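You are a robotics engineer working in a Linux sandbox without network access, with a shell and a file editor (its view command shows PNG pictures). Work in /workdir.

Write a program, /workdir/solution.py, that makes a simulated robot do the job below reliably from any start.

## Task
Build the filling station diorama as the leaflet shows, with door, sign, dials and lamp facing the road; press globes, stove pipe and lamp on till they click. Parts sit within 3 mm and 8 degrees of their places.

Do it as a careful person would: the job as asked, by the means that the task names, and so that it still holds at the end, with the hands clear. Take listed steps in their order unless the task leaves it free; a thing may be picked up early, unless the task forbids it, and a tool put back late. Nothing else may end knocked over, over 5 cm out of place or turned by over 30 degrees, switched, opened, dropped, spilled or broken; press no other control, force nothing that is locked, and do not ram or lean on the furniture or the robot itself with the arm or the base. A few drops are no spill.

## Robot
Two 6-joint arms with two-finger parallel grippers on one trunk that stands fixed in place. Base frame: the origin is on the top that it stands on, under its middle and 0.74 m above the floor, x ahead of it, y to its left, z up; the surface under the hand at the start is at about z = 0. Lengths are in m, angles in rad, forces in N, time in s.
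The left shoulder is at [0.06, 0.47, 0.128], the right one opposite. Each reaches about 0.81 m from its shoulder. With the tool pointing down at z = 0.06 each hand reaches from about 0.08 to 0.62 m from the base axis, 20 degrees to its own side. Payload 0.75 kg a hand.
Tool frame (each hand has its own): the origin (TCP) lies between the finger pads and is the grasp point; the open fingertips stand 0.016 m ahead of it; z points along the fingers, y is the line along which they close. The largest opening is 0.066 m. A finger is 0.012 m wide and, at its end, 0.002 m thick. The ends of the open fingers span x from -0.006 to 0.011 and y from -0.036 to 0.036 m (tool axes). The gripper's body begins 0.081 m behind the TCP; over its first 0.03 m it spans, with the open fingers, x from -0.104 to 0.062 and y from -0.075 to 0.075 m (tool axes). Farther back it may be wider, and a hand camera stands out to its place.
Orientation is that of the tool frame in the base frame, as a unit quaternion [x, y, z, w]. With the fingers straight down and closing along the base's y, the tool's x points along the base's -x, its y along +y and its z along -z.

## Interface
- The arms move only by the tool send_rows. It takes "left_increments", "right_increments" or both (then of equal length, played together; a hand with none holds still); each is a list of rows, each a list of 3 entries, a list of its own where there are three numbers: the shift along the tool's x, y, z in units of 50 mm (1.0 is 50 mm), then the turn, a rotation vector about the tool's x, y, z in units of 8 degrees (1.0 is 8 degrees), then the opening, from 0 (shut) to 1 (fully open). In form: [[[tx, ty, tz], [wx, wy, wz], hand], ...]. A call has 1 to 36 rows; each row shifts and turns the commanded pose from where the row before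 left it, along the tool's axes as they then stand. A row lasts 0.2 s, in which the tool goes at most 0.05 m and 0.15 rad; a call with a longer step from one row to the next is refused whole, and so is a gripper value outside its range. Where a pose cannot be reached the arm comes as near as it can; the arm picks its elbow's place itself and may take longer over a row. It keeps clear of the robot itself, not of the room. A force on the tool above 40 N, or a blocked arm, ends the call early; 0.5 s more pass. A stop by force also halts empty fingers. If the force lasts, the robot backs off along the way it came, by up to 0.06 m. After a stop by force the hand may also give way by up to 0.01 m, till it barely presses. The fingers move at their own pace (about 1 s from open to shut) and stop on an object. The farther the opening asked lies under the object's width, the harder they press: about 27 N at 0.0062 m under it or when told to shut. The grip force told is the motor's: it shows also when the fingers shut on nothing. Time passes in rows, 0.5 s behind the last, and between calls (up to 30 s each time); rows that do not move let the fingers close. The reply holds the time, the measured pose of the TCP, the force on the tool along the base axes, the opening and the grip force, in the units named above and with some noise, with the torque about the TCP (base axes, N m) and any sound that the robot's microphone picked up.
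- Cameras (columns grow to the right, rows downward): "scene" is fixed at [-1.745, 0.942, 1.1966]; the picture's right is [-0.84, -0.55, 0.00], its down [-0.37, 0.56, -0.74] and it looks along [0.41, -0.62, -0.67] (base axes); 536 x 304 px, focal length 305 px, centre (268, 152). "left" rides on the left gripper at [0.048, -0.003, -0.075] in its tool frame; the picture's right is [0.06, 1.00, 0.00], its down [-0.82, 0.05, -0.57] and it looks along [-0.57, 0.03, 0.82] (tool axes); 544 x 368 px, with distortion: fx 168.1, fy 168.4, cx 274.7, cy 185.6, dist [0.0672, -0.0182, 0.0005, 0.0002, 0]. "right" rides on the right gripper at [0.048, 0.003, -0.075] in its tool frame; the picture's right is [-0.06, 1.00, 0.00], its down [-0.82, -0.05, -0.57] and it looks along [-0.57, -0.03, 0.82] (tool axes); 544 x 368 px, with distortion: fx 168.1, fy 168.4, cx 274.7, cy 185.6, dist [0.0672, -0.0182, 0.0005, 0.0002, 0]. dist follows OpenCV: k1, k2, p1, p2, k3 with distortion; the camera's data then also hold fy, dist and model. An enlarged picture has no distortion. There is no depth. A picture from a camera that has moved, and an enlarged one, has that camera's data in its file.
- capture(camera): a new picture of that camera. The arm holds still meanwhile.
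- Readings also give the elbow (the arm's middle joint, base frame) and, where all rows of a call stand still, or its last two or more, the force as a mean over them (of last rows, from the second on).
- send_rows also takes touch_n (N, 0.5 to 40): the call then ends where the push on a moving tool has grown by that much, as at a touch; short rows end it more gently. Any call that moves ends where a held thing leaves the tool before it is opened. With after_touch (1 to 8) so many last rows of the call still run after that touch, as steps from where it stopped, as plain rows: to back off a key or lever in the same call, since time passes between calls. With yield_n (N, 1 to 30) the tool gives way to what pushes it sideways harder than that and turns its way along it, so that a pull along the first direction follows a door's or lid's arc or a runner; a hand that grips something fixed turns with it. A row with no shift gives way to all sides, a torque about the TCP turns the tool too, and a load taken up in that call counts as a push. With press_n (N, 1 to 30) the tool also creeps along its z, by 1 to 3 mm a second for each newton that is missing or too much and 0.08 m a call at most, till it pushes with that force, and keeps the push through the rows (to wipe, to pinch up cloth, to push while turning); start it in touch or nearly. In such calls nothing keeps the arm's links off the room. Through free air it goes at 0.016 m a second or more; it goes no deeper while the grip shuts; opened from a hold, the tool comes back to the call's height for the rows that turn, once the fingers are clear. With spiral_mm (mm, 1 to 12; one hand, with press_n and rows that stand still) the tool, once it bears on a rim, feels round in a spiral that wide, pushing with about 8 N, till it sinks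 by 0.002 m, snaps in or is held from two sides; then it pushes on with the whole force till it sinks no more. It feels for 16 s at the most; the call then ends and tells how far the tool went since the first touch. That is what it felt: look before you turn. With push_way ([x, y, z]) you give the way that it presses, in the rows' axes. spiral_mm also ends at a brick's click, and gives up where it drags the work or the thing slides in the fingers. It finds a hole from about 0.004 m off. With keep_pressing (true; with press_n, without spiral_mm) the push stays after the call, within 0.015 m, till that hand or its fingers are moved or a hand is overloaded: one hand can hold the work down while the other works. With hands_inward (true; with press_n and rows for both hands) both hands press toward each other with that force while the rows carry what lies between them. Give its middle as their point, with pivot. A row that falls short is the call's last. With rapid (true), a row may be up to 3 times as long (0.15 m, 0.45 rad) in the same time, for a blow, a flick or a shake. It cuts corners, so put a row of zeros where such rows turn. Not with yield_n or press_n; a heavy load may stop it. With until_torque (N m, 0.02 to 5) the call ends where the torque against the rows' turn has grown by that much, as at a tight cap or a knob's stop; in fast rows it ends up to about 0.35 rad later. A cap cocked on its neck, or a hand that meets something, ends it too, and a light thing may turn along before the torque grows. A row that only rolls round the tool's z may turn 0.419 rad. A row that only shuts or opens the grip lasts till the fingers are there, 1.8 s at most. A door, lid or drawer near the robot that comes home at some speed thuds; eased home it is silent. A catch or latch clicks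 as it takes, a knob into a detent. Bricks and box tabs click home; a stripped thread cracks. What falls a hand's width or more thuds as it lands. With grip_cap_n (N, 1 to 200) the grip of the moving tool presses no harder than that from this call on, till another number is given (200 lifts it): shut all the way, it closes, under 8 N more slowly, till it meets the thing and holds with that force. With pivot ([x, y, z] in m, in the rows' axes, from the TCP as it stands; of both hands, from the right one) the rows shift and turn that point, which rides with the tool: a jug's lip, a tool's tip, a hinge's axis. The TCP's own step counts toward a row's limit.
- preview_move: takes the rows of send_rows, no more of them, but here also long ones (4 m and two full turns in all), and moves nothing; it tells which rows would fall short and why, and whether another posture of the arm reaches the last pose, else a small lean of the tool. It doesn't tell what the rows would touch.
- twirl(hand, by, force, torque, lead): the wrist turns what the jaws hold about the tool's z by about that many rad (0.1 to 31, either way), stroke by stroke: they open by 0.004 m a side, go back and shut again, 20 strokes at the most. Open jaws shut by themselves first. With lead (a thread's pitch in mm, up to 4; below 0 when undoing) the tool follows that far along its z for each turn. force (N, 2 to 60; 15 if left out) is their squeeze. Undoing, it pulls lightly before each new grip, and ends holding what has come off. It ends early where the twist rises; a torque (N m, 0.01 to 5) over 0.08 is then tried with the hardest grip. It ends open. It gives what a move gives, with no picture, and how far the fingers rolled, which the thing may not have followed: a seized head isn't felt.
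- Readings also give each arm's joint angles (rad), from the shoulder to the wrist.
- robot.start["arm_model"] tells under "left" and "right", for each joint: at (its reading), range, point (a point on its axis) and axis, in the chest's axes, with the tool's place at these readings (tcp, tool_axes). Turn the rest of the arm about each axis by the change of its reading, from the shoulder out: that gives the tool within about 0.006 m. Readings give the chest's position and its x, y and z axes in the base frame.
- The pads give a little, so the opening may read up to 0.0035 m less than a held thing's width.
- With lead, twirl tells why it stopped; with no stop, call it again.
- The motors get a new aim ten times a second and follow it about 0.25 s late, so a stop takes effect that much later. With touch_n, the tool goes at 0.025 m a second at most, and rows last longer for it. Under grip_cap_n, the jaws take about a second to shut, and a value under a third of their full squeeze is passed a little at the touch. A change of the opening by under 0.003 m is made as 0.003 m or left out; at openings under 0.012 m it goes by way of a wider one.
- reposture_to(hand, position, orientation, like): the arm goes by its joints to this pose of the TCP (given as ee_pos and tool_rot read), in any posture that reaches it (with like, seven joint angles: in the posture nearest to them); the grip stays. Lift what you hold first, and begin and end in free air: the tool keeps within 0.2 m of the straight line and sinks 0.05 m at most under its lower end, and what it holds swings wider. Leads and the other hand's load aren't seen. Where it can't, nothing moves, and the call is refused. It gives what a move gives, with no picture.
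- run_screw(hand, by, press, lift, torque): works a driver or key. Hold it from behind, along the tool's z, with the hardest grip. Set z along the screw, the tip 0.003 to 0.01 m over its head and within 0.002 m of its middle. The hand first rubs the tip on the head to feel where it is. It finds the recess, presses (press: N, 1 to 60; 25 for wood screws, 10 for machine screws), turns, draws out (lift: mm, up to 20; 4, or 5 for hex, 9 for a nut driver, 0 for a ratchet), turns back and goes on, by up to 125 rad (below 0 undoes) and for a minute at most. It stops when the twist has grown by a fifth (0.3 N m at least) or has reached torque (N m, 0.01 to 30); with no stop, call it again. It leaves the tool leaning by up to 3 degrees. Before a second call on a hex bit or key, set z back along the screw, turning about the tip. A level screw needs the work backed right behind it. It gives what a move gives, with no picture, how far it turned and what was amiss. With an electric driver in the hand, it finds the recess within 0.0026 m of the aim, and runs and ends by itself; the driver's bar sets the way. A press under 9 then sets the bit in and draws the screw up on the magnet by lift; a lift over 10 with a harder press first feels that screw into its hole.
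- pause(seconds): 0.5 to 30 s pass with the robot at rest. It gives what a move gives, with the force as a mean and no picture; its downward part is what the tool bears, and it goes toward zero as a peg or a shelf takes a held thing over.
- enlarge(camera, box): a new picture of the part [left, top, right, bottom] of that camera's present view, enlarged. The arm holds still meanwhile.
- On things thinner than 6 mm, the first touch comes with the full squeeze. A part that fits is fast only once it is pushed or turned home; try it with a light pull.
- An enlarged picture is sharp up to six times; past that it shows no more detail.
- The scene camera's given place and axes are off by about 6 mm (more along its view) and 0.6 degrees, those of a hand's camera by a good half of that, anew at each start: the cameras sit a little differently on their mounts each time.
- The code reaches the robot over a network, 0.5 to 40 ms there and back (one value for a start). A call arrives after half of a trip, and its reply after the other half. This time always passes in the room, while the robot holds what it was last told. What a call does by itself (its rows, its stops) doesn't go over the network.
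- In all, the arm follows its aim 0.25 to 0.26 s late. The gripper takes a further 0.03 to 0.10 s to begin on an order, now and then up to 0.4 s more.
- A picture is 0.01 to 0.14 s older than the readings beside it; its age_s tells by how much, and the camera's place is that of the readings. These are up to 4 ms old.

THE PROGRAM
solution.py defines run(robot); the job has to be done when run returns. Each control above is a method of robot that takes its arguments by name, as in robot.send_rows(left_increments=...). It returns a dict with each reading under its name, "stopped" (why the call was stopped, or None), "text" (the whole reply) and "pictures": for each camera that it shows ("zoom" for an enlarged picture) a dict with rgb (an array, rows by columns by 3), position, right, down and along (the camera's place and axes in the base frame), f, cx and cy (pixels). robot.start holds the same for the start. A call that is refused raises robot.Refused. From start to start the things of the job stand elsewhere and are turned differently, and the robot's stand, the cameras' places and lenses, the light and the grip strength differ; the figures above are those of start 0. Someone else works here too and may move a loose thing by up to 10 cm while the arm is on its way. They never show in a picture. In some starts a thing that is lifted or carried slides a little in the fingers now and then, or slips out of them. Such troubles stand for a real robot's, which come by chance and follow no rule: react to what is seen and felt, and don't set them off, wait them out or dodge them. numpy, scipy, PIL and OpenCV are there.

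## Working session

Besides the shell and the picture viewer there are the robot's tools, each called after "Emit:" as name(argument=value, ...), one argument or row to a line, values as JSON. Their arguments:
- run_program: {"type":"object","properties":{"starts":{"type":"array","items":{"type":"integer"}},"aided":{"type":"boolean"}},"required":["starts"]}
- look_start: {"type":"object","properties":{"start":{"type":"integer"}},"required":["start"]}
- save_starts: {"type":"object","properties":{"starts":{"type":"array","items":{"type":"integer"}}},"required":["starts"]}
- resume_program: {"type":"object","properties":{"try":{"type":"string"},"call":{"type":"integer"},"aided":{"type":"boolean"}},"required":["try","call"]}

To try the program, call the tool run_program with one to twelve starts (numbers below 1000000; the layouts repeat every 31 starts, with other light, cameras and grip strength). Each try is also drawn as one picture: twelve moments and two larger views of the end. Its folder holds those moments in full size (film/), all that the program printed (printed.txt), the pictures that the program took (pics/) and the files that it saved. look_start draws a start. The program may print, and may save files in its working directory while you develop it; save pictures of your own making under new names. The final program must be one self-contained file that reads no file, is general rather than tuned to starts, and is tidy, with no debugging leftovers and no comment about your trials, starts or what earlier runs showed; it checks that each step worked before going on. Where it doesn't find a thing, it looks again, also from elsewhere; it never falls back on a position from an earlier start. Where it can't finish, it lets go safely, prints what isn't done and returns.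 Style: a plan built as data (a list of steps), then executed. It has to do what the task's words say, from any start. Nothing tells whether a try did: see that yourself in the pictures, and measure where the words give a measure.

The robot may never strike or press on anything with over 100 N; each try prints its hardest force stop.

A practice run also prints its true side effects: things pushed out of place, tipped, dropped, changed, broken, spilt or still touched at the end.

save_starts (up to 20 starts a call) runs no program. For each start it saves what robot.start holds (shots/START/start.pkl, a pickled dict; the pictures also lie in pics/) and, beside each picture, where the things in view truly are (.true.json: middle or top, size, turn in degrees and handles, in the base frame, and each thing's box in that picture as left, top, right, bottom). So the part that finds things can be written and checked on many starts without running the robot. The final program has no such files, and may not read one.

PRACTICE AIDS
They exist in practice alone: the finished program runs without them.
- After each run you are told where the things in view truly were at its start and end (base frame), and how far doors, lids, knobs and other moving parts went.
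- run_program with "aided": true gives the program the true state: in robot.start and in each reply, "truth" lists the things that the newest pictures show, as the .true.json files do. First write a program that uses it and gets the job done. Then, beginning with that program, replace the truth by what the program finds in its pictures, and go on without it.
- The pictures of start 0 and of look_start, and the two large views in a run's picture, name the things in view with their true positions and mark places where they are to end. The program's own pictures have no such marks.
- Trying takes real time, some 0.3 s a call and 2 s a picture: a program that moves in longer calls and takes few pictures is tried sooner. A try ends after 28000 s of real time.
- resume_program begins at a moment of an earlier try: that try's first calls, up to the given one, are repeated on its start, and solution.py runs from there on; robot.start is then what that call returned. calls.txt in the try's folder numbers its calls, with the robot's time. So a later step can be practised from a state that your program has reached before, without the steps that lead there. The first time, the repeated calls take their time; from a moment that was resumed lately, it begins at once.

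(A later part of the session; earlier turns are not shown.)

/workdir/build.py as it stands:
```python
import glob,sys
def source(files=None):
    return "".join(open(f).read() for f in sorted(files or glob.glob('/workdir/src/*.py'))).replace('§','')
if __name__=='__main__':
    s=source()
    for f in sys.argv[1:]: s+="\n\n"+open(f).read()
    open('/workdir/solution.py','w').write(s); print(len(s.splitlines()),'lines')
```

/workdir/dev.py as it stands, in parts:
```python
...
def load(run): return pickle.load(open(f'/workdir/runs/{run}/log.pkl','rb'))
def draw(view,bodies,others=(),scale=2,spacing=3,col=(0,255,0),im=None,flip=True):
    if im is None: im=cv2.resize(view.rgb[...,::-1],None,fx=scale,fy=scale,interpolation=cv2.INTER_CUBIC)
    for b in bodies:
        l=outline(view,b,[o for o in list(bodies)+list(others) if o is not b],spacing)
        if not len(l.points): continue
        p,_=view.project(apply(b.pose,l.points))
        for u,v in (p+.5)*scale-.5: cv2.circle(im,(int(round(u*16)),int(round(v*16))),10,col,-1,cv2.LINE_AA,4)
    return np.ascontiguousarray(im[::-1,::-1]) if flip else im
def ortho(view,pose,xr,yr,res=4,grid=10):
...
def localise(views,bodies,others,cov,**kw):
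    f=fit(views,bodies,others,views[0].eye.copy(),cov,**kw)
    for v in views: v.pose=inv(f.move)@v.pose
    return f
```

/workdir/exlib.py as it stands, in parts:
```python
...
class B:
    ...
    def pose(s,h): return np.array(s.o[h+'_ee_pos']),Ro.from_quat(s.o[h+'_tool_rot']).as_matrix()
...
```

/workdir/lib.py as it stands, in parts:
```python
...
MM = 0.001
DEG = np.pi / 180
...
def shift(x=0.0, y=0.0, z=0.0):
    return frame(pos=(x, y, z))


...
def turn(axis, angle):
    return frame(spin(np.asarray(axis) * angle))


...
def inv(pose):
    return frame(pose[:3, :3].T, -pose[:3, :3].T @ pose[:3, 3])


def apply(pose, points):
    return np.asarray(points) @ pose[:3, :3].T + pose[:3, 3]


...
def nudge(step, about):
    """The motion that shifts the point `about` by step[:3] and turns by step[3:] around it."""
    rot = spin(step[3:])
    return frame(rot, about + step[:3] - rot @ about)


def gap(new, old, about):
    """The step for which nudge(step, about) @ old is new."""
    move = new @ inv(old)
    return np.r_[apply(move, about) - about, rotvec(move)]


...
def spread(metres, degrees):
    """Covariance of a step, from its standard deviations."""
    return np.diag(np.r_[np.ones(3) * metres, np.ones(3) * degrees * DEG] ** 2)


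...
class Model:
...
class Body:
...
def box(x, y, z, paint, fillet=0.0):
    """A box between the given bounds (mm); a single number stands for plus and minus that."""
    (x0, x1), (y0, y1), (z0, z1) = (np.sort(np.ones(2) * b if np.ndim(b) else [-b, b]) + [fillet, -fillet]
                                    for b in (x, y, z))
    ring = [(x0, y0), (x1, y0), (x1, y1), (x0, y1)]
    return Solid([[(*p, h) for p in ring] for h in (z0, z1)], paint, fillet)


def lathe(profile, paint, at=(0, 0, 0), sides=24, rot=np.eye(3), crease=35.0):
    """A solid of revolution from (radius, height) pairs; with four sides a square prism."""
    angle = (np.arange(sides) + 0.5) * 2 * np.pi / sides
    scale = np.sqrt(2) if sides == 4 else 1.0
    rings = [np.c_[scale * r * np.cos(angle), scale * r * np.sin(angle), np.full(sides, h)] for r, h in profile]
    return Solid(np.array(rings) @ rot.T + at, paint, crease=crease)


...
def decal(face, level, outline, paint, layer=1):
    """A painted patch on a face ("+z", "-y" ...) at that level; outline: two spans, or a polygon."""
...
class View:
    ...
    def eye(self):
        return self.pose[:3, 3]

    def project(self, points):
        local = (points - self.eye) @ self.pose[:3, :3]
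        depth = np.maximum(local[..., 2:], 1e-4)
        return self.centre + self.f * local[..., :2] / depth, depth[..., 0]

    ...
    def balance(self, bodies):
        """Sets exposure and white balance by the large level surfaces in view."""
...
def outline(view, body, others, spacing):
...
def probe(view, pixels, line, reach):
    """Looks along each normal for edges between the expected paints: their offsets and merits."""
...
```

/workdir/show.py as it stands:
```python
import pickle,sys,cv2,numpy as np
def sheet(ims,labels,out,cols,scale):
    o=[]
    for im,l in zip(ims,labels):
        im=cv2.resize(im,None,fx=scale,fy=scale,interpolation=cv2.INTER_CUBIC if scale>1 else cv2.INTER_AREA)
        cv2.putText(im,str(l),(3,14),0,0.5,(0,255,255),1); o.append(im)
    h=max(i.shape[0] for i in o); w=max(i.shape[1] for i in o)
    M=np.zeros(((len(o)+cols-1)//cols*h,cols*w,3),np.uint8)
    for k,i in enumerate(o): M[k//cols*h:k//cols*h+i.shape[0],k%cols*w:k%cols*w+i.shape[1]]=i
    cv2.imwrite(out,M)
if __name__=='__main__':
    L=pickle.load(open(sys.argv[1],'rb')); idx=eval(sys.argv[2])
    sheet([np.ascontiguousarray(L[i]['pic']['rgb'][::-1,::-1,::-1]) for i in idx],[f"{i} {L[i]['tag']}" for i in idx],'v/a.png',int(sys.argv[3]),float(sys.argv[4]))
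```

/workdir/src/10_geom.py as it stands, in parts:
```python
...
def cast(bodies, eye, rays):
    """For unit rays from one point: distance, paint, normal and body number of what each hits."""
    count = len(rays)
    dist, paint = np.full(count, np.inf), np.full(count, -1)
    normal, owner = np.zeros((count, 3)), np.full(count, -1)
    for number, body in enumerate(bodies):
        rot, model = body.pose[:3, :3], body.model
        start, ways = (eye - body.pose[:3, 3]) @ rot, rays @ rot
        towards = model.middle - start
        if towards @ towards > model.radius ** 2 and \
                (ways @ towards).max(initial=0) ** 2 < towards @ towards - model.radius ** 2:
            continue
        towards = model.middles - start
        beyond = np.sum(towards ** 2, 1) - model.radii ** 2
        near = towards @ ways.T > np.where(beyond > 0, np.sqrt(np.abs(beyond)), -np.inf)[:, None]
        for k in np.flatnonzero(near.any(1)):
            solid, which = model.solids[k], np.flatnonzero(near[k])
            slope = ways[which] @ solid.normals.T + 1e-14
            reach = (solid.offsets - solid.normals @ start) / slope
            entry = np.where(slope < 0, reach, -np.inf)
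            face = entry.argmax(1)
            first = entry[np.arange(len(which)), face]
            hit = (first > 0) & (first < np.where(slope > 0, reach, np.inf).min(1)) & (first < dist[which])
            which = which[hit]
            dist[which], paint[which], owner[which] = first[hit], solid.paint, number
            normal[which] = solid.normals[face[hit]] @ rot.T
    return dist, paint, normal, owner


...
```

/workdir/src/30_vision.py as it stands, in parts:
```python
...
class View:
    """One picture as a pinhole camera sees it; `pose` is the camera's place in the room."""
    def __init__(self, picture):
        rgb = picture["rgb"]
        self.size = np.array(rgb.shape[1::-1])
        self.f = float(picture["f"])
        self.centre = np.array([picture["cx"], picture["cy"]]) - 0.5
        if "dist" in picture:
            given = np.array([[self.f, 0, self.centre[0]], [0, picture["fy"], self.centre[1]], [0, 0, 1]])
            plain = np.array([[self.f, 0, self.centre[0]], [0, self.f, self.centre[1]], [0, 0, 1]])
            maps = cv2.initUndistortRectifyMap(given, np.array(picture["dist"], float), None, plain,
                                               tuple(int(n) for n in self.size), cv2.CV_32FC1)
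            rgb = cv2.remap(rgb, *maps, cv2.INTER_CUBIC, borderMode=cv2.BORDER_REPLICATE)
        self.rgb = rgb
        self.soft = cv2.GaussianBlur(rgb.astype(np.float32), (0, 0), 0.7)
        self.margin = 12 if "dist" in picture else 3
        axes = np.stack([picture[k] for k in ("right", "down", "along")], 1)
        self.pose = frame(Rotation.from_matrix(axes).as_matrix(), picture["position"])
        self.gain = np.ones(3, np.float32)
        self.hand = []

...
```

View /workdir/v/a.png

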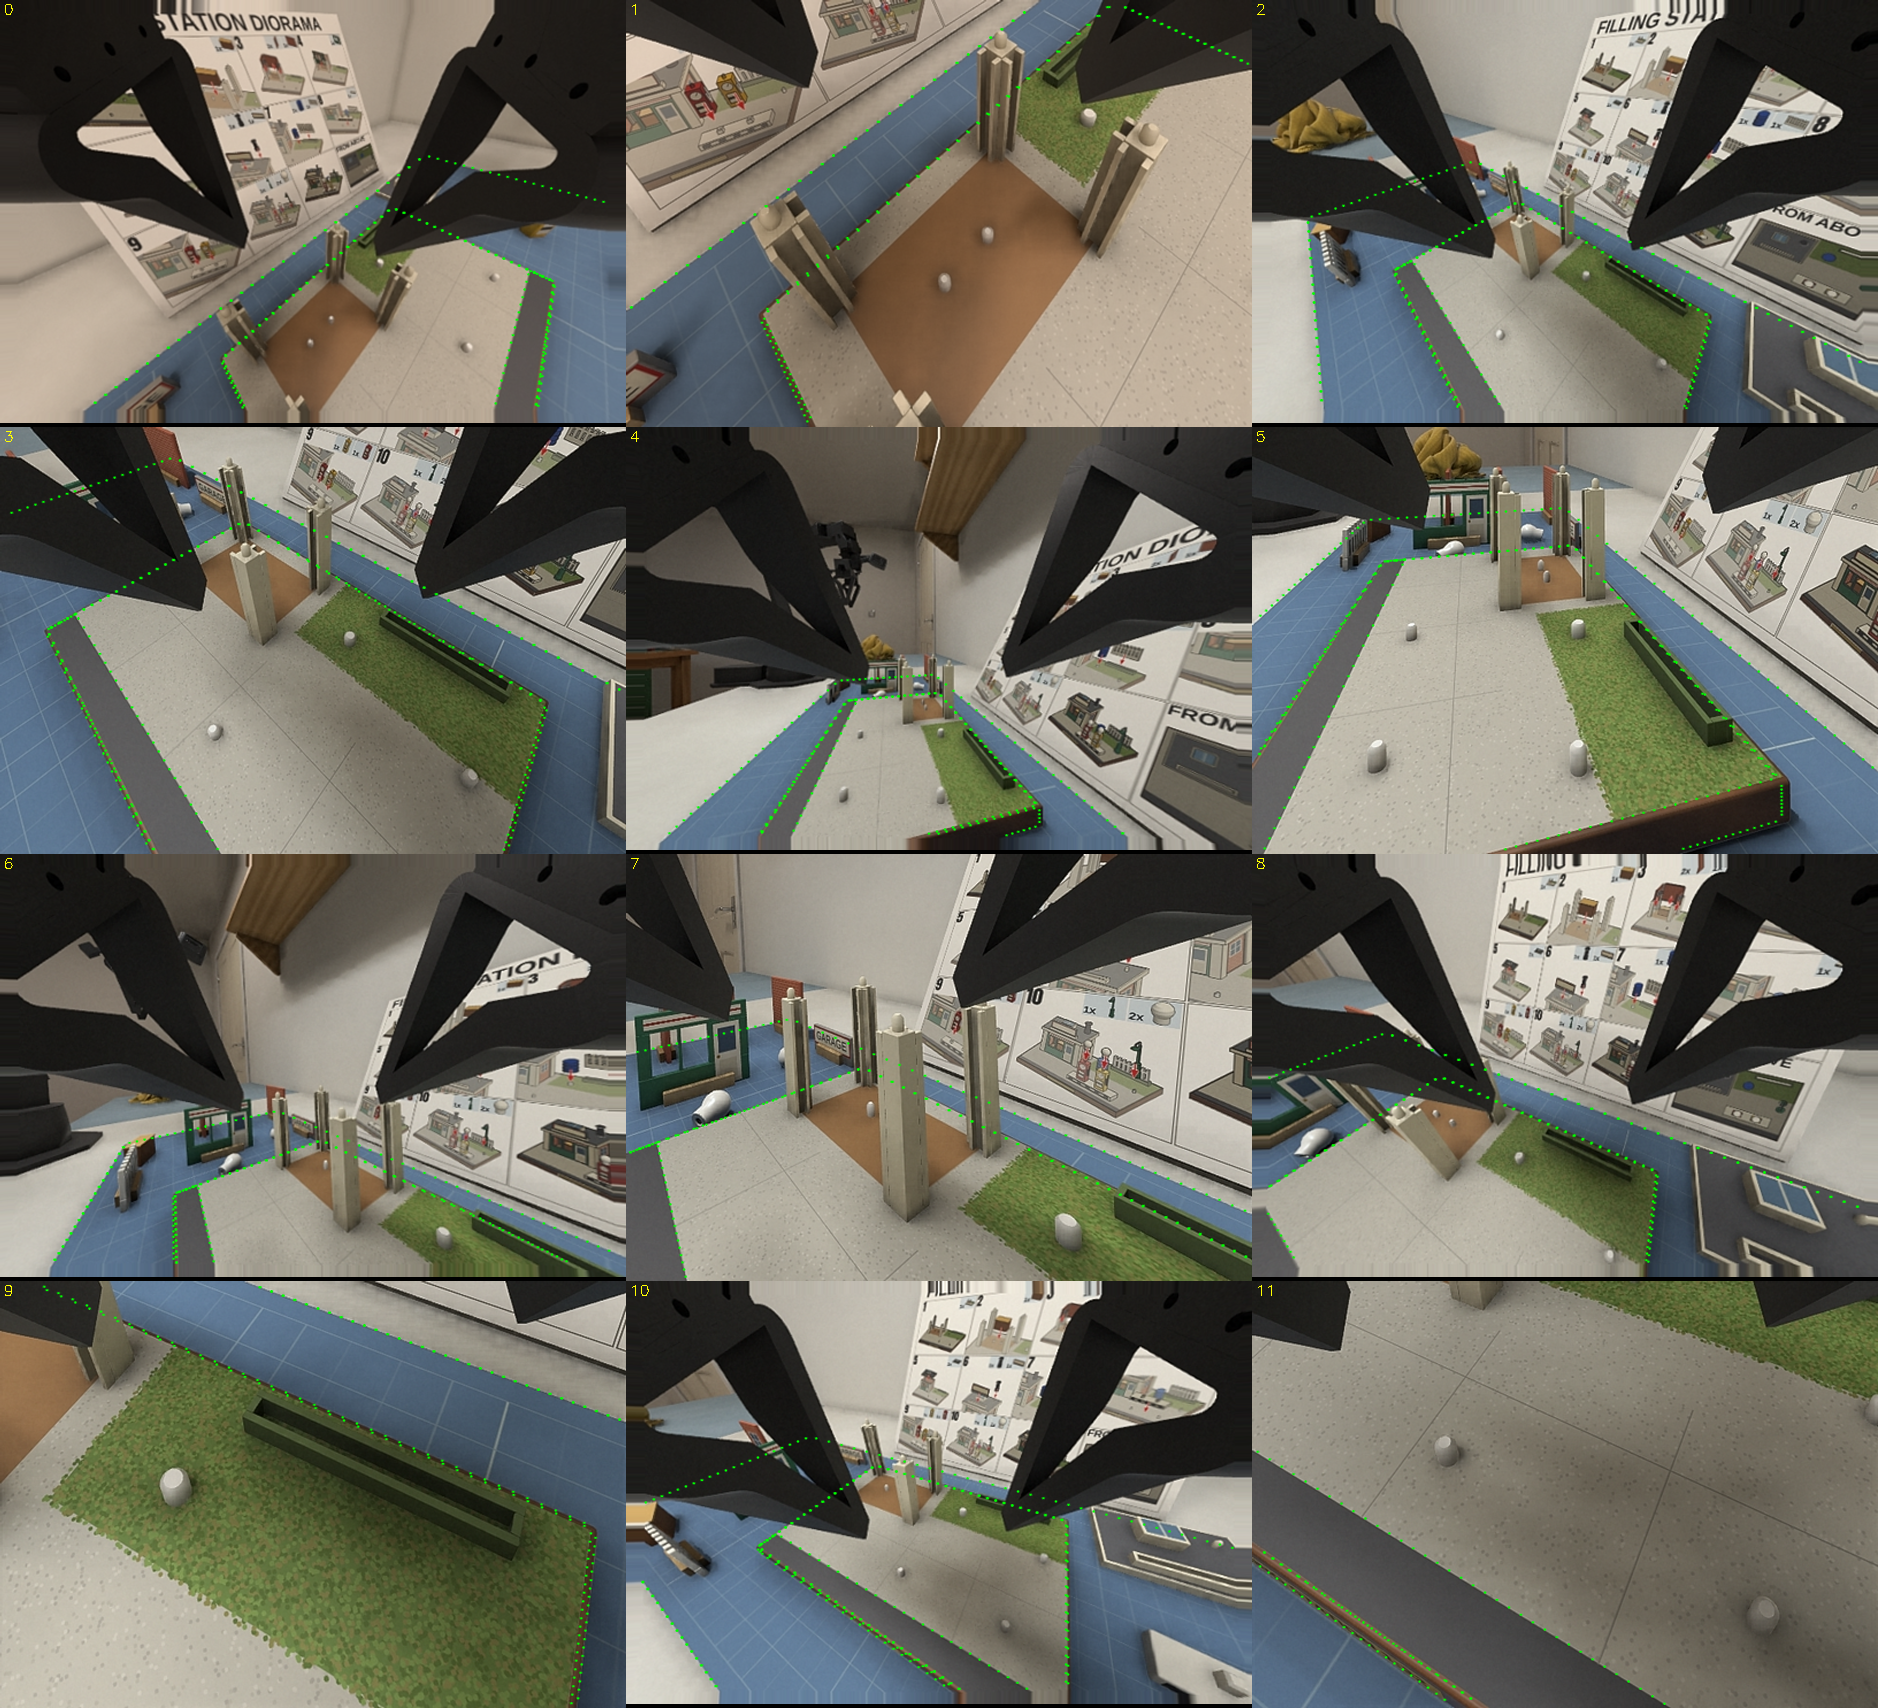

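```bash
cd /workdir; python - <<'E'
import re
s=open('src/30_vision.py').read()
s=s.replace("""            plain = np.array([[self.f, 0""","""            self.f *= 1.065
            plain = np.array([[self.f, 0""").replace("""        self.margin = 12 if "dist" in picture else 3\n""","""        self.margin = 3\n""")
open('src/30_vision.py','w').write(s)
E
cat > t2.py <<'E'
from dev import *
L=load('007_start17'); P=pickle.load(open('v/P.pkl','rb'))
B=shift(.375,-.009,.009)@turn(Z,-90*DEG)
ims=[]
for z in(31,1):
    v=View(L[z]['pic']); v.pose=P[z]
    ims.append(ortho(v,B@shift(z=.0145),(-150,150),(-100,100),5))
sheet(ims,[31,1],'v/a.png',1,1)
E
python t2.py
```

```text
(no output)
```

View /workdir/v/a.png

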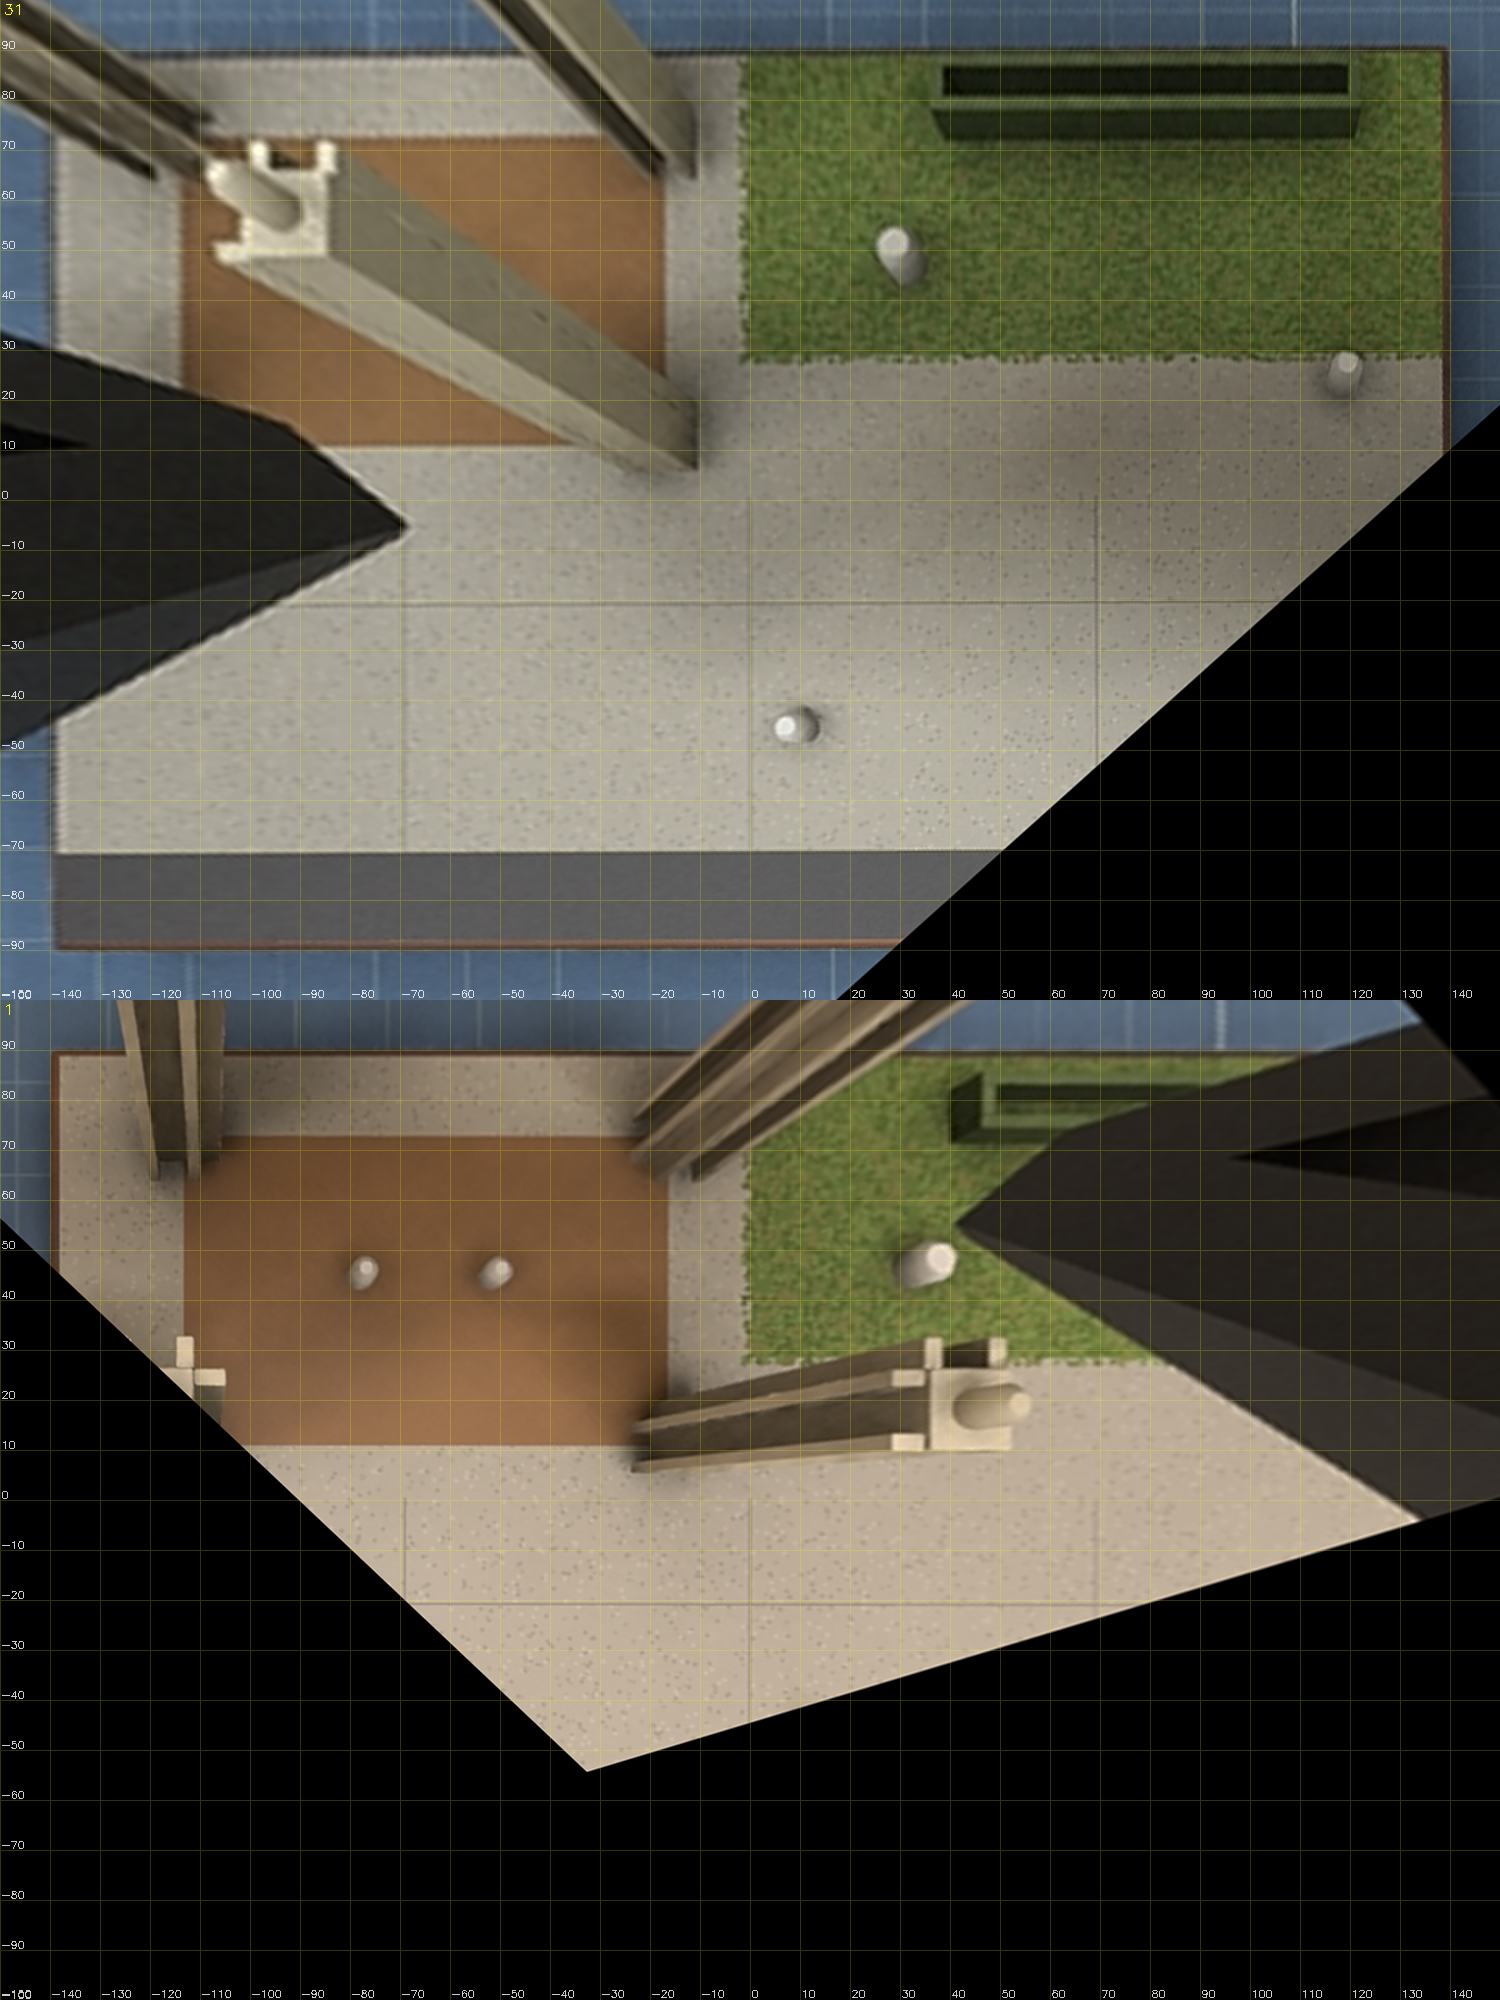

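```bash
cd /workdir; cat > src/20_models.py <<'E'


# ---------------------------------------------------------------- the kit, in mm
# Each model stands on z = 0 and faces -y, the side of the road.

def peg(x, y, z, radius, height, paint, nose=2.5, tip=0.55, sides=16):
    profile = [(radius, 0), (radius, height - nose), (radius * tip, height)]
    return lathe(profile, paint, (x, y, z), sides, crease=50)


def trough(x, y, z, length, width, wall, height, paint):
    """Four low walls round a slot of the given inner size."""
    a, b, up = length / 2, width / 2, (z, z + height)
    return [s for side in (-1, 1) for s in (
        box((x - a - wall, x + a + wall), (y + side * b, y + side * (b + wall)), up, paint),
        box((x + side * a, x + side * (a + wall)), (y - b, y + b), up, paint))]


def table_model():
    return Model([box((-400, 700), 900, (-30, 0), "table")])


def board_model():
    return Model([box(390, 150, (-9, -0.3), "wood"), decal("+z", -0.3, (389.7, 149.7), "mat", 30)])


def base_model():
    top, tall, core, lip, slot = 14§, 77§, 5§, 9§, 3§
    cx, cy, sx, sy = -65§, 42§, 50§, 31§
    ex, ey = 138.5§, 88.5§
    solids = [box(140, 90, (0, top), "walnut", 1.5), decal("+z", top, (ex, ey), "paving"),
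              decal("+z", top, (ex, (-ey, -70.3§)), "road", 2),
              decal("+z", top, ((-113.5§, -16.5§), (11§, 73§)), "floor", 2),
              decal("+z", top, ((-1§, ex), (28.5§, ey)), "grass", 2)]
    up = (top, top + tall)
    pr, ph, pn, pt = 2.5§, 8§, 2.5§, 0.55§
    for a, b in product((-1, 1), repeat=2):
        x, y = cx + a * sx, cy + b * sy
        solids += [box((x - core, x + core), (y - core, y + core), up, "cream"), peg(x, y, up[1], pr, ph, "cream", pn, pt)]
        for side in (-1, 1):
            solids += [box((x - a * core, x - a * lip), (y + side * slot, y + side * core), up, "cream"),
                       box((x + side * slot, x + side * core), (y - b * core, y - b * lip), up, "cream")]
    x, y, d, r, h, n, t = -64.5§, 45§, 13§, 2.5§, 9§, 2.5§, 0.55§
    solids += [peg(x + s * d, y, top, r, h, "white", n, t) for s in (-1, 1)]
    x, y, d, r, h, n, t = 50§, -45§, 40§, 3.3§, 8§, 2.5§, 0.55§
    solids += [peg(x + s * d, y, top, r, h, "white", n, t) for s in (-1, 1)]
    solids += [peg(31§, 47§, top, 4§, 9§, "white", 2.5§, 0.6§), peg(119§, 24§, top, 3.2§, 10§, "white", 2.5§, 0.55§)]
    return Model(solids + trough(80.5§, 77.5§, top, 78§, 6.2§, 2§, 8§, "hedge"))
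E
cat > fitdims.py <<'E'
"parametric bundle adjustment of model numbers marked with §"
from dev import *
import re
NUM=re.compile(r'(-?\d+\.?\d*)§')
class Par:
    def __init__(s,name,file='/workdir/src/20_models.py',args=()):
        s.file=file; s.name=name; s.args=args
        src=open(file).read(); m=re.search(r'^def '+name+r'\(.*?(?=^\S|\Z)',src,re.S|re.M); s.src=m.group(0)
        s.x=np.array([float(v) for v in NUM.findall(s.src)]); s.x0=s.x.copy()
    def text(s,x,mark='',fmt=repr):
        it=iter(x); return NUM.sub(lambda m:fmt(float(next(it)))+mark,s.src)
    def model(s,x=None):
        g=dict(vars(lib)); exec(s.text(s.x if x is None else x),g); return g[s.name](*s.args)
    def write(s):
        src=open(s.file).read(); new=s.text(s.x,'§',lambda v:f'{v:.2f}'); open(s.file,'w').write(src.replace(s.src,new)); s.src=new
def pts(model,line):
    e=model.edges[line.edge]; return e[:,0]+line.part[:,None]*(e[:,1]-e[:,0])
def adjust(par,groups,sig=1.5,sched=((8,3),(6,2),(5,1.2),(4,.8),(3,.6),(3,.6)),posecov=spread(3*MM,1),free=False,spacing=4):
    """groups: dicts(views, pose (of the model), fixed=[bodies fitted with it], others=[]); the camera of each group moves.
    free: the model's pose also moves, jointly in all groups with the same 'key'"""
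    n=len(par.x); keys=sorted({g.get('key',0) for g in groups}) if free else []
    for reach,s_px in sched:
        M=par.model(); D=[]
        for k in range(n):
            x=par.x.copy(); x[k]+=0.01; D.append(par.model(x))
        N=n+6*len(groups)+6*len(keys); H=np.zeros((N,N)); b=np.zeros(N); res=[]
        sg=np.where(np.abs(par.x0)<1,0.15,1)*sig
        H[:n,:n]+=np.diag(1/sg**2); b[:n]+=(par.x0-par.x)/sg**2
        for i,k in enumerate(keys):
            o=n+6*len(groups)+6*i; H[o:o+6,o:o+6]+=np.linalg.inv(free if isinstance(free,np.ndarray) else spread(2*MM,2))
        for gi,g in enumerate(groups):
            body=Body(M,g['pose']); allb=[body]+g.get('fixed',[]); o=n+6*gi; H[o:o+6,o:o+6]+=np.linalg.inv(g.get('cov',posecov)); piv=g['views'][0].eye.copy()
            for v in g['views']:
                for bd in allb:
                    l=outline(v,bd,[x for x in allb if x is not bd]+g.get('others',[]),spacing)
                    if not len(l.points): continue
                    w=apply(bd.pose,l.points); p,d=v.project(w)
                    pull=np.c_[l.normals*v.f,-np.sum(l.normals*(p-v.centre),1)]; pull=(pull/d[:,None])@v.pose[:3,:3].T
                    J=np.zeros((len(w),N)); J[:,o:o+6]=np.c_[pull,np.cross(w-piv,pull)]
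                    if bd is body:
                        p0=pts(M,l); pl=pull@bd.pose[:3,:3]
                        for k in range(n): J[:,k]=np.sum(pl*(pts(D[k],l)-p0),1)/0.01
                        if free:
                            oo=n+6*len(groups)+6*keys.index(g.get('key',0)); J[:,oo:oo+6]=np.c_[pull,np.cross(w-bd.middle,pull)]
                    sc=max(1,v.f/400)
                    off,mer=probe(v,p,l,int(reach*sc)); s=s_px*sc
                    bel=mer*np.exp(-.5*(off/(1.5*s))**2); bel/=bel.sum(1,keepdims=True)+.12
                    aim=(bel*off).sum(1)/(bel.sum(1)+1e-9); wt=bel.sum(1)*l.weights/s**2
                    H+=(J.T*wt)@J; b+=J.T@(wt*aim); res.append(np.c_[aim,bel.sum(1)])
        C=np.linalg.inv(H); dx=C@b; par.x+=dx[:n]
        for gi,g in enumerate(groups):
            mv=inv(nudge(dx[n+6*gi:n+6*gi+6],g['views'][0].eye.copy()))
            for v in g['views']: v.pose=mv@v.pose
            if free:
                oo=n+6*len(groups)+6*keys.index(g.get('key',0)); g['pose']=nudge(dx[oo:oo+6],apply(g['pose'],M.middle))@g['pose']
        r=np.concatenate(res); print('rms',np.sqrt((r[:,0]**2*r[:,1]).sum()/r[:,1].sum()).round(3),'found',r[:,1].mean().round(2),len(r))
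    sd=iter(np.sqrt(np.diag(C))[:n]); print(par.text(par.x,'',lambda v:f'{v:.2f}'+(lambda e:'' if e<.1 else f'±{e:.1f}')(next(sd))))
E
cat > t3.py <<'E'
from fitdims import *
L=load('007_start17')
table=Body(table_model(),np.eye(4)); board=Body(board_model(),shift(.365,-.009,.009)@turn(Z,-90*DEG)); base=Body(base_model(),shift(.375,-.009,.009)@turn(Z,-90*DEG))
G=[]
for w,*zs in((0,1),(2,3),(4,5),(6,7),(30,31),(36,37,38),(39,40),(41,42),(32,33),(34,35)):
    vs=[View(L[w]['pic'])]; T0=vs[0].pose.copy()
    f=localise(vs,[base,board],[table],spread(8*MM,3))
    for z in zs:
        v=View(L[z]['pic']); v.pose=vs[0].pose.copy(); vs.append(v)
    for v in vs: v.balance([base,board,table])
    f2=localise(vs,[base,board],[table],spread(2*MM,.5))
    print(w,f.support,f2.support,gap(v.pose,T0,T0[:3,3])*np.r_[[1000]*3,[57.3]*3],v.gain)
    G.append(dict(views=vs,pose=base.pose,fixed=[board],others=[table]))
par=Par('base_model'); adjust(par,G); par.write()
base.model=par.model()
sheet([draw(g['views'][1],[base,board],[table],1.6,5) for g in G[:8]],range(12),'v/a.png',2,1)
E
time python t3.py
```

```text
0 0.16044369623250324 0.41154588947487797 [ 2.8917 -5.2016 -0.2627  3.099  -2.6449 -1.7974] [1.1341 1.2307 1.3215]
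2 0.14309193801195727 0.36512615325615955 [ 3.8674 -4.8635  0.6387  3.3233 -2.4819 -2.3792] [1.2434 1.3723 1.5124]
4 0.2187556989867605 0.4637806785428087 [-0.4893 -5.6814 -0.5232  1.8634 -3.5614 -3.525 ] [1.0281 1.1115 1.19  ]
6 0.19557034089056602 0.459779182379715 [-0.2785 -4.5916 -3.1457  3.5868 -2.2117 -3.5214] [1.1279 1.2064 1.2714]
30 0.3887145200014154 0.3670503275685894 [-1.208   7.6058 -4.6993  2.0199 -1.8413  0.6012] [1.2043 1.2315 1.2788]
36 0.4419823403175173 0.41268451298379394 [-0.9636  0.4405 -0.1952 -1.2573 -1.3647 -1.5719] [0.9521 0.9516 0.9588]
39 0.47848918881838925 0.5080932485927337 [-1.7777  6.0627 -0.0797  0.4692 -2.107  -1.5959] [1.0725 1.089  1.119 ]
41 0.4187313620241806 0.49882630574250786 [-5.6562  8.0391  1.797   2.2718 -1.3197  1.6977] [1.0488 1.0533 1.068 ]
32 0.2877726050679369 0.31533448903067757 [-0.3618  6.7966 -5.5971  1.7797 -2.2794  0.5777] [1.125  1.1426 1.1783]
34 0.36038021340536325 0.28825394921354314 [-2.9262  7.6915 -4.4255  2.0371 -1.6981  0.6275] [1.398  1.4223 1.4842]
rms 1.577 found 0.8 17272
rms 1.054 found 0.78 17162
rms 0.778 found 0.74 17194
rms 0.691 found 0.69 17202
rms 0.632 found 0.65 17225
rms 0.614 found 0.65 17231
def base_model():
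    top, tall, core, lip, slot = 16.03, 75.33, 4.92, 8.95, 3.01
    cx, cy, sx, sy = -65.15, 41.37, 50.09, 31.06
    ex, ey = 138.28, 88.74
    solids = [box(140, 90, (0, top), "walnut", 1.5), decal("+z", top, (ex, ey), "paving"),
              decal("+z", top, (ex, (-ey, -70.39)), "road", 2),
              decal("+z", top, ((-113.45, -16.63), (10.75, 72.50)), "floor", 2),
              decal("+z", top, ((-1.20, ex), (27.73, ey)), "grass", 2)]
    up = (top, top + tall)
    pr, ph, pn, pt = 2.46, 7.63, 1.75, 0.47
    for a, b in product((-1, 1), repeat=2):
        x, y = cx + a * sx, cy + b * sy
        solids += [box((x - core, x + core), (y - core, y + core), up, "cream"), peg(x, y, up[1], pr, ph, "cream", pn, pt)]
        for side in (-1, 1):
            solids += [box((x - a * core, x - a * lip), (y + side * slot, y + side * core), up, "cream"),
                       box((x + side * slot, x + side * core), (y - b * core, y - b * lip), up, "cream")]
    x, y, d, r, h, n, t = -65.10, 44.15, 12.98, 2.29, 7.94, 1.56±0.2, 0.59
    solids += [peg(x + s * d, y, top, r, h, "white", n, t) for s in (-1, 1)]
    x, y, d, r, h, n, t = 50.58, -45.96, 39.74, 2.94, 7.69±0.2, 2.40±0.4, 0.63
    solids += [peg(x + s * d, y, top, r, h, "white", n, t) for s in (-1, 1)]
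    solids += [peg(31.92, 46.28, top, 3.92, 7.92±0.1, "white", 2.08±0.5, 0.74), peg(118.22, 21.92, top, 2.53, 9.01±0.2, "white", 1.25±0.5, 0.71)]
    return Model(solids + trough(80.04, 75.86, top, 77.70±0.1, 5.80, 1.88, 8.67, "hedge"))
/workdir/lib.py:447: RuntimeWarning: invalid value encountered in subtract
  seam = alike & (np.sum(normal[0] * normal[1], 1) > 0.85) & (np.abs(dist[0] - dist[1]) < 4 * MM)

real	0m8.849s
user	0m14.334s
sys	0m0.205s
```

View /workdir/v/a.png

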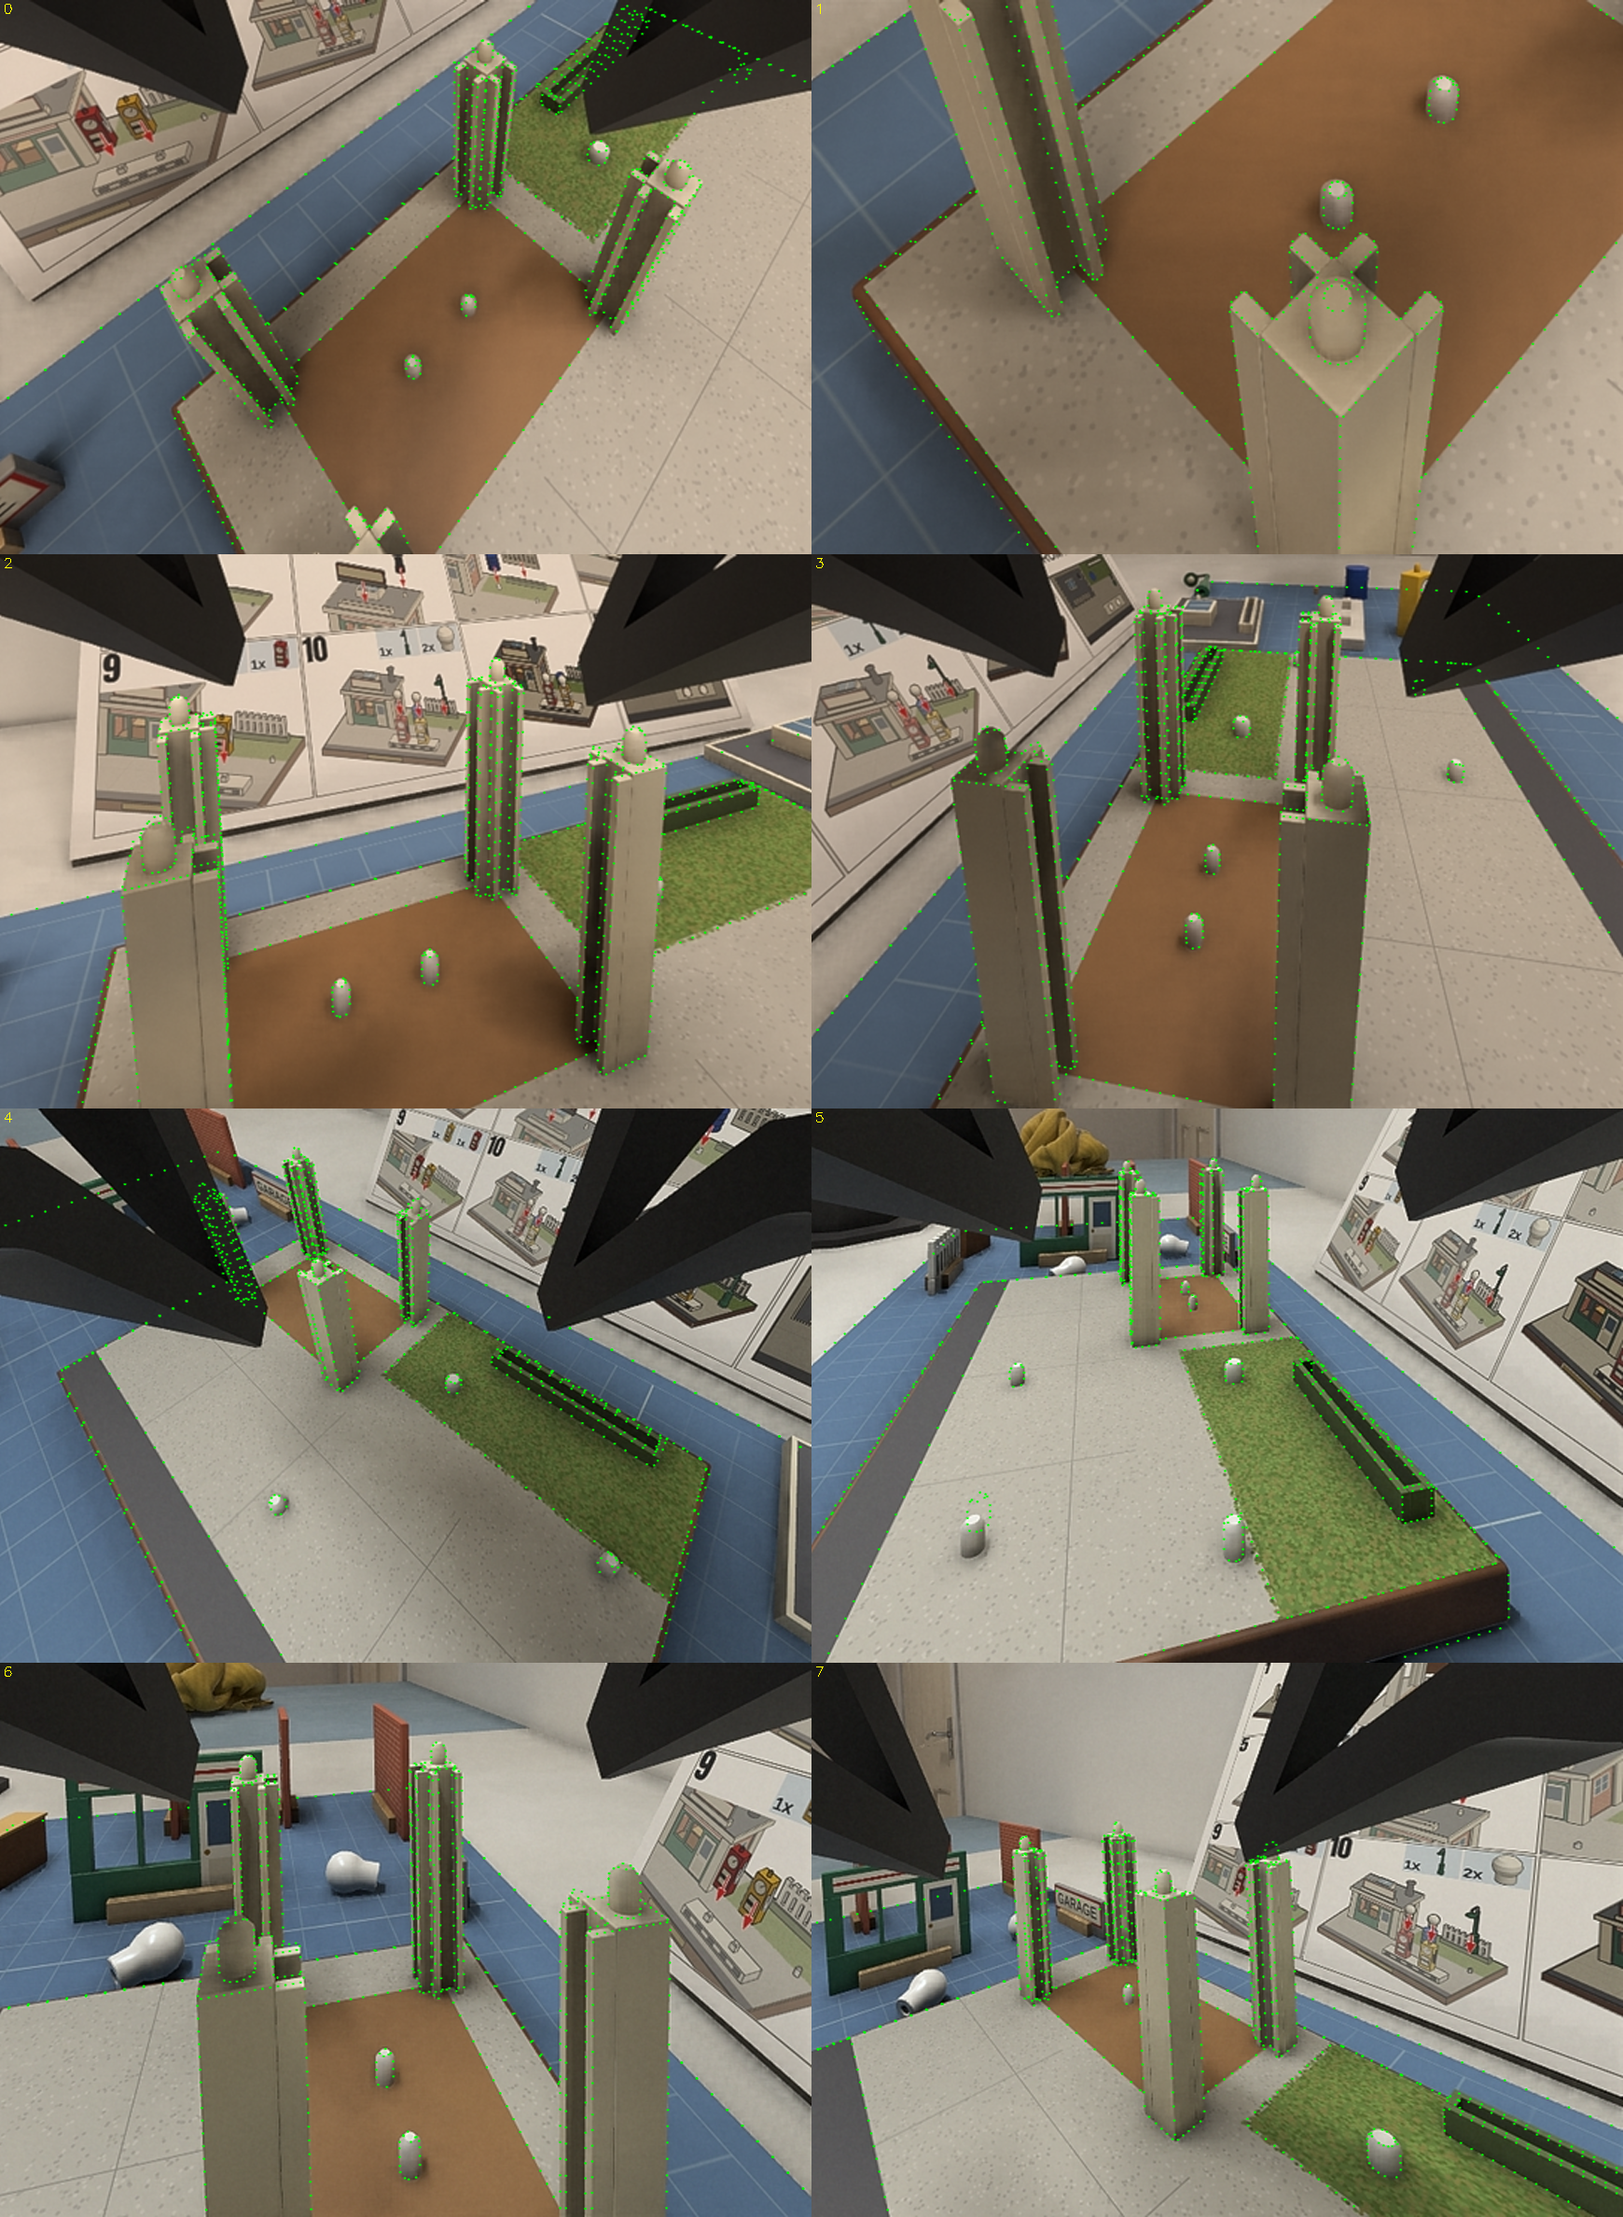

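```bash
cd /workdir; python - <<'E'
s=open('src/20_models.py').read()
s=s.replace("50.58§, -45.96§, 39.74§","55§, -45.96§, 44§").replace("    up = (top, top + tall)\n","    up, low = (top, top + tall), (top, top + 75§)\n")
s=s.replace("(y + side * slot, y + side * core), up,","(y + side * slot, y + side * core), low,").replace("(y - b * core, y - b * lip), up,","(y - b * core, y - b * lip), low,")
open('src/20_models.py','w').write(s)
s=open('src/10_geom.py').read()
s=s.replace("dist, paint = np.full(count, np.inf)","dist, paint = np.full(count, 9.0)")
open('src/10_geom.py','w').write(s)
E
python t3.py | tail -22; python show.py runs/009_start17/log.pkl "[8,10,12,14,9,11,13,15,40,41,42,43]" 3 1.15
```

```text
    top, tall, core, lip, slot = 16.14, 75.65, 4.92, 8.95, 2.97
    cx, cy, sx, sy = -65.11, 41.31, 50.08, 31.04
    ex, ey = 138.27, 88.62
    solids = [box(140, 90, (0, top), "walnut", 1.5), decal("+z", top, (ex, ey), "paving"),
              decal("+z", top, (ex, (-ey, -70.37)), "road", 2),
              decal("+z", top, ((-113.40, -16.58), (10.74, 72.44)), "floor", 2),
              decal("+z", top, ((-1.16, ex), (27.67, ey)), "grass", 2)]
    up, low = (top, top + tall), (top, top + 74.61)
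    pr, ph, pn, pt = 2.50, 7.10, 1.54, 0.50
    for a, b in product((-1, 1), repeat=2):
        x, y = cx + a * sx, cy + b * sy
        solids += [box((x - core, x + core), (y - core, y + core), up, "cream"), peg(x, y, up[1], pr, ph, "cream", pn, pt)]
        for side in (-1, 1):
            solids += [box((x - a * core, x - a * lip), (y + side * slot, y + side * core), low, "cream"),
                       box((x + side * slot, x + side * core), (y - b * core, y - b * lip), low, "cream")]
    x, y, d, r, h, n, t = -65.05, 44.11, 12.99, 2.29, 7.94, 1.57±0.2, 0.59
    solids += [peg(x + s * d, y, top, r, h, "white", n, t) for s in (-1, 1)]
    x, y, d, r, h, n, t = 55.07, -45.86, 44.14, 2.97, 7.82±0.1, 2.43±0.3, 0.63
    solids += [peg(x + s * d, y, top, r, h, "white", n, t) for s in (-1, 1)]
    solids += [peg(31.95, 46.20, top, 3.91, 7.93±0.1, "white", 1.92±0.5, 0.75), peg(118.01, 21.72, top, 2.38, 8.88±0.2, "white", 0.75±0.5, 0.75)]
    return Model(solids + trough(80.10, 75.37, top, 77.88±0.1, 5.37, 1.73, 8.90, "hedge"))
```

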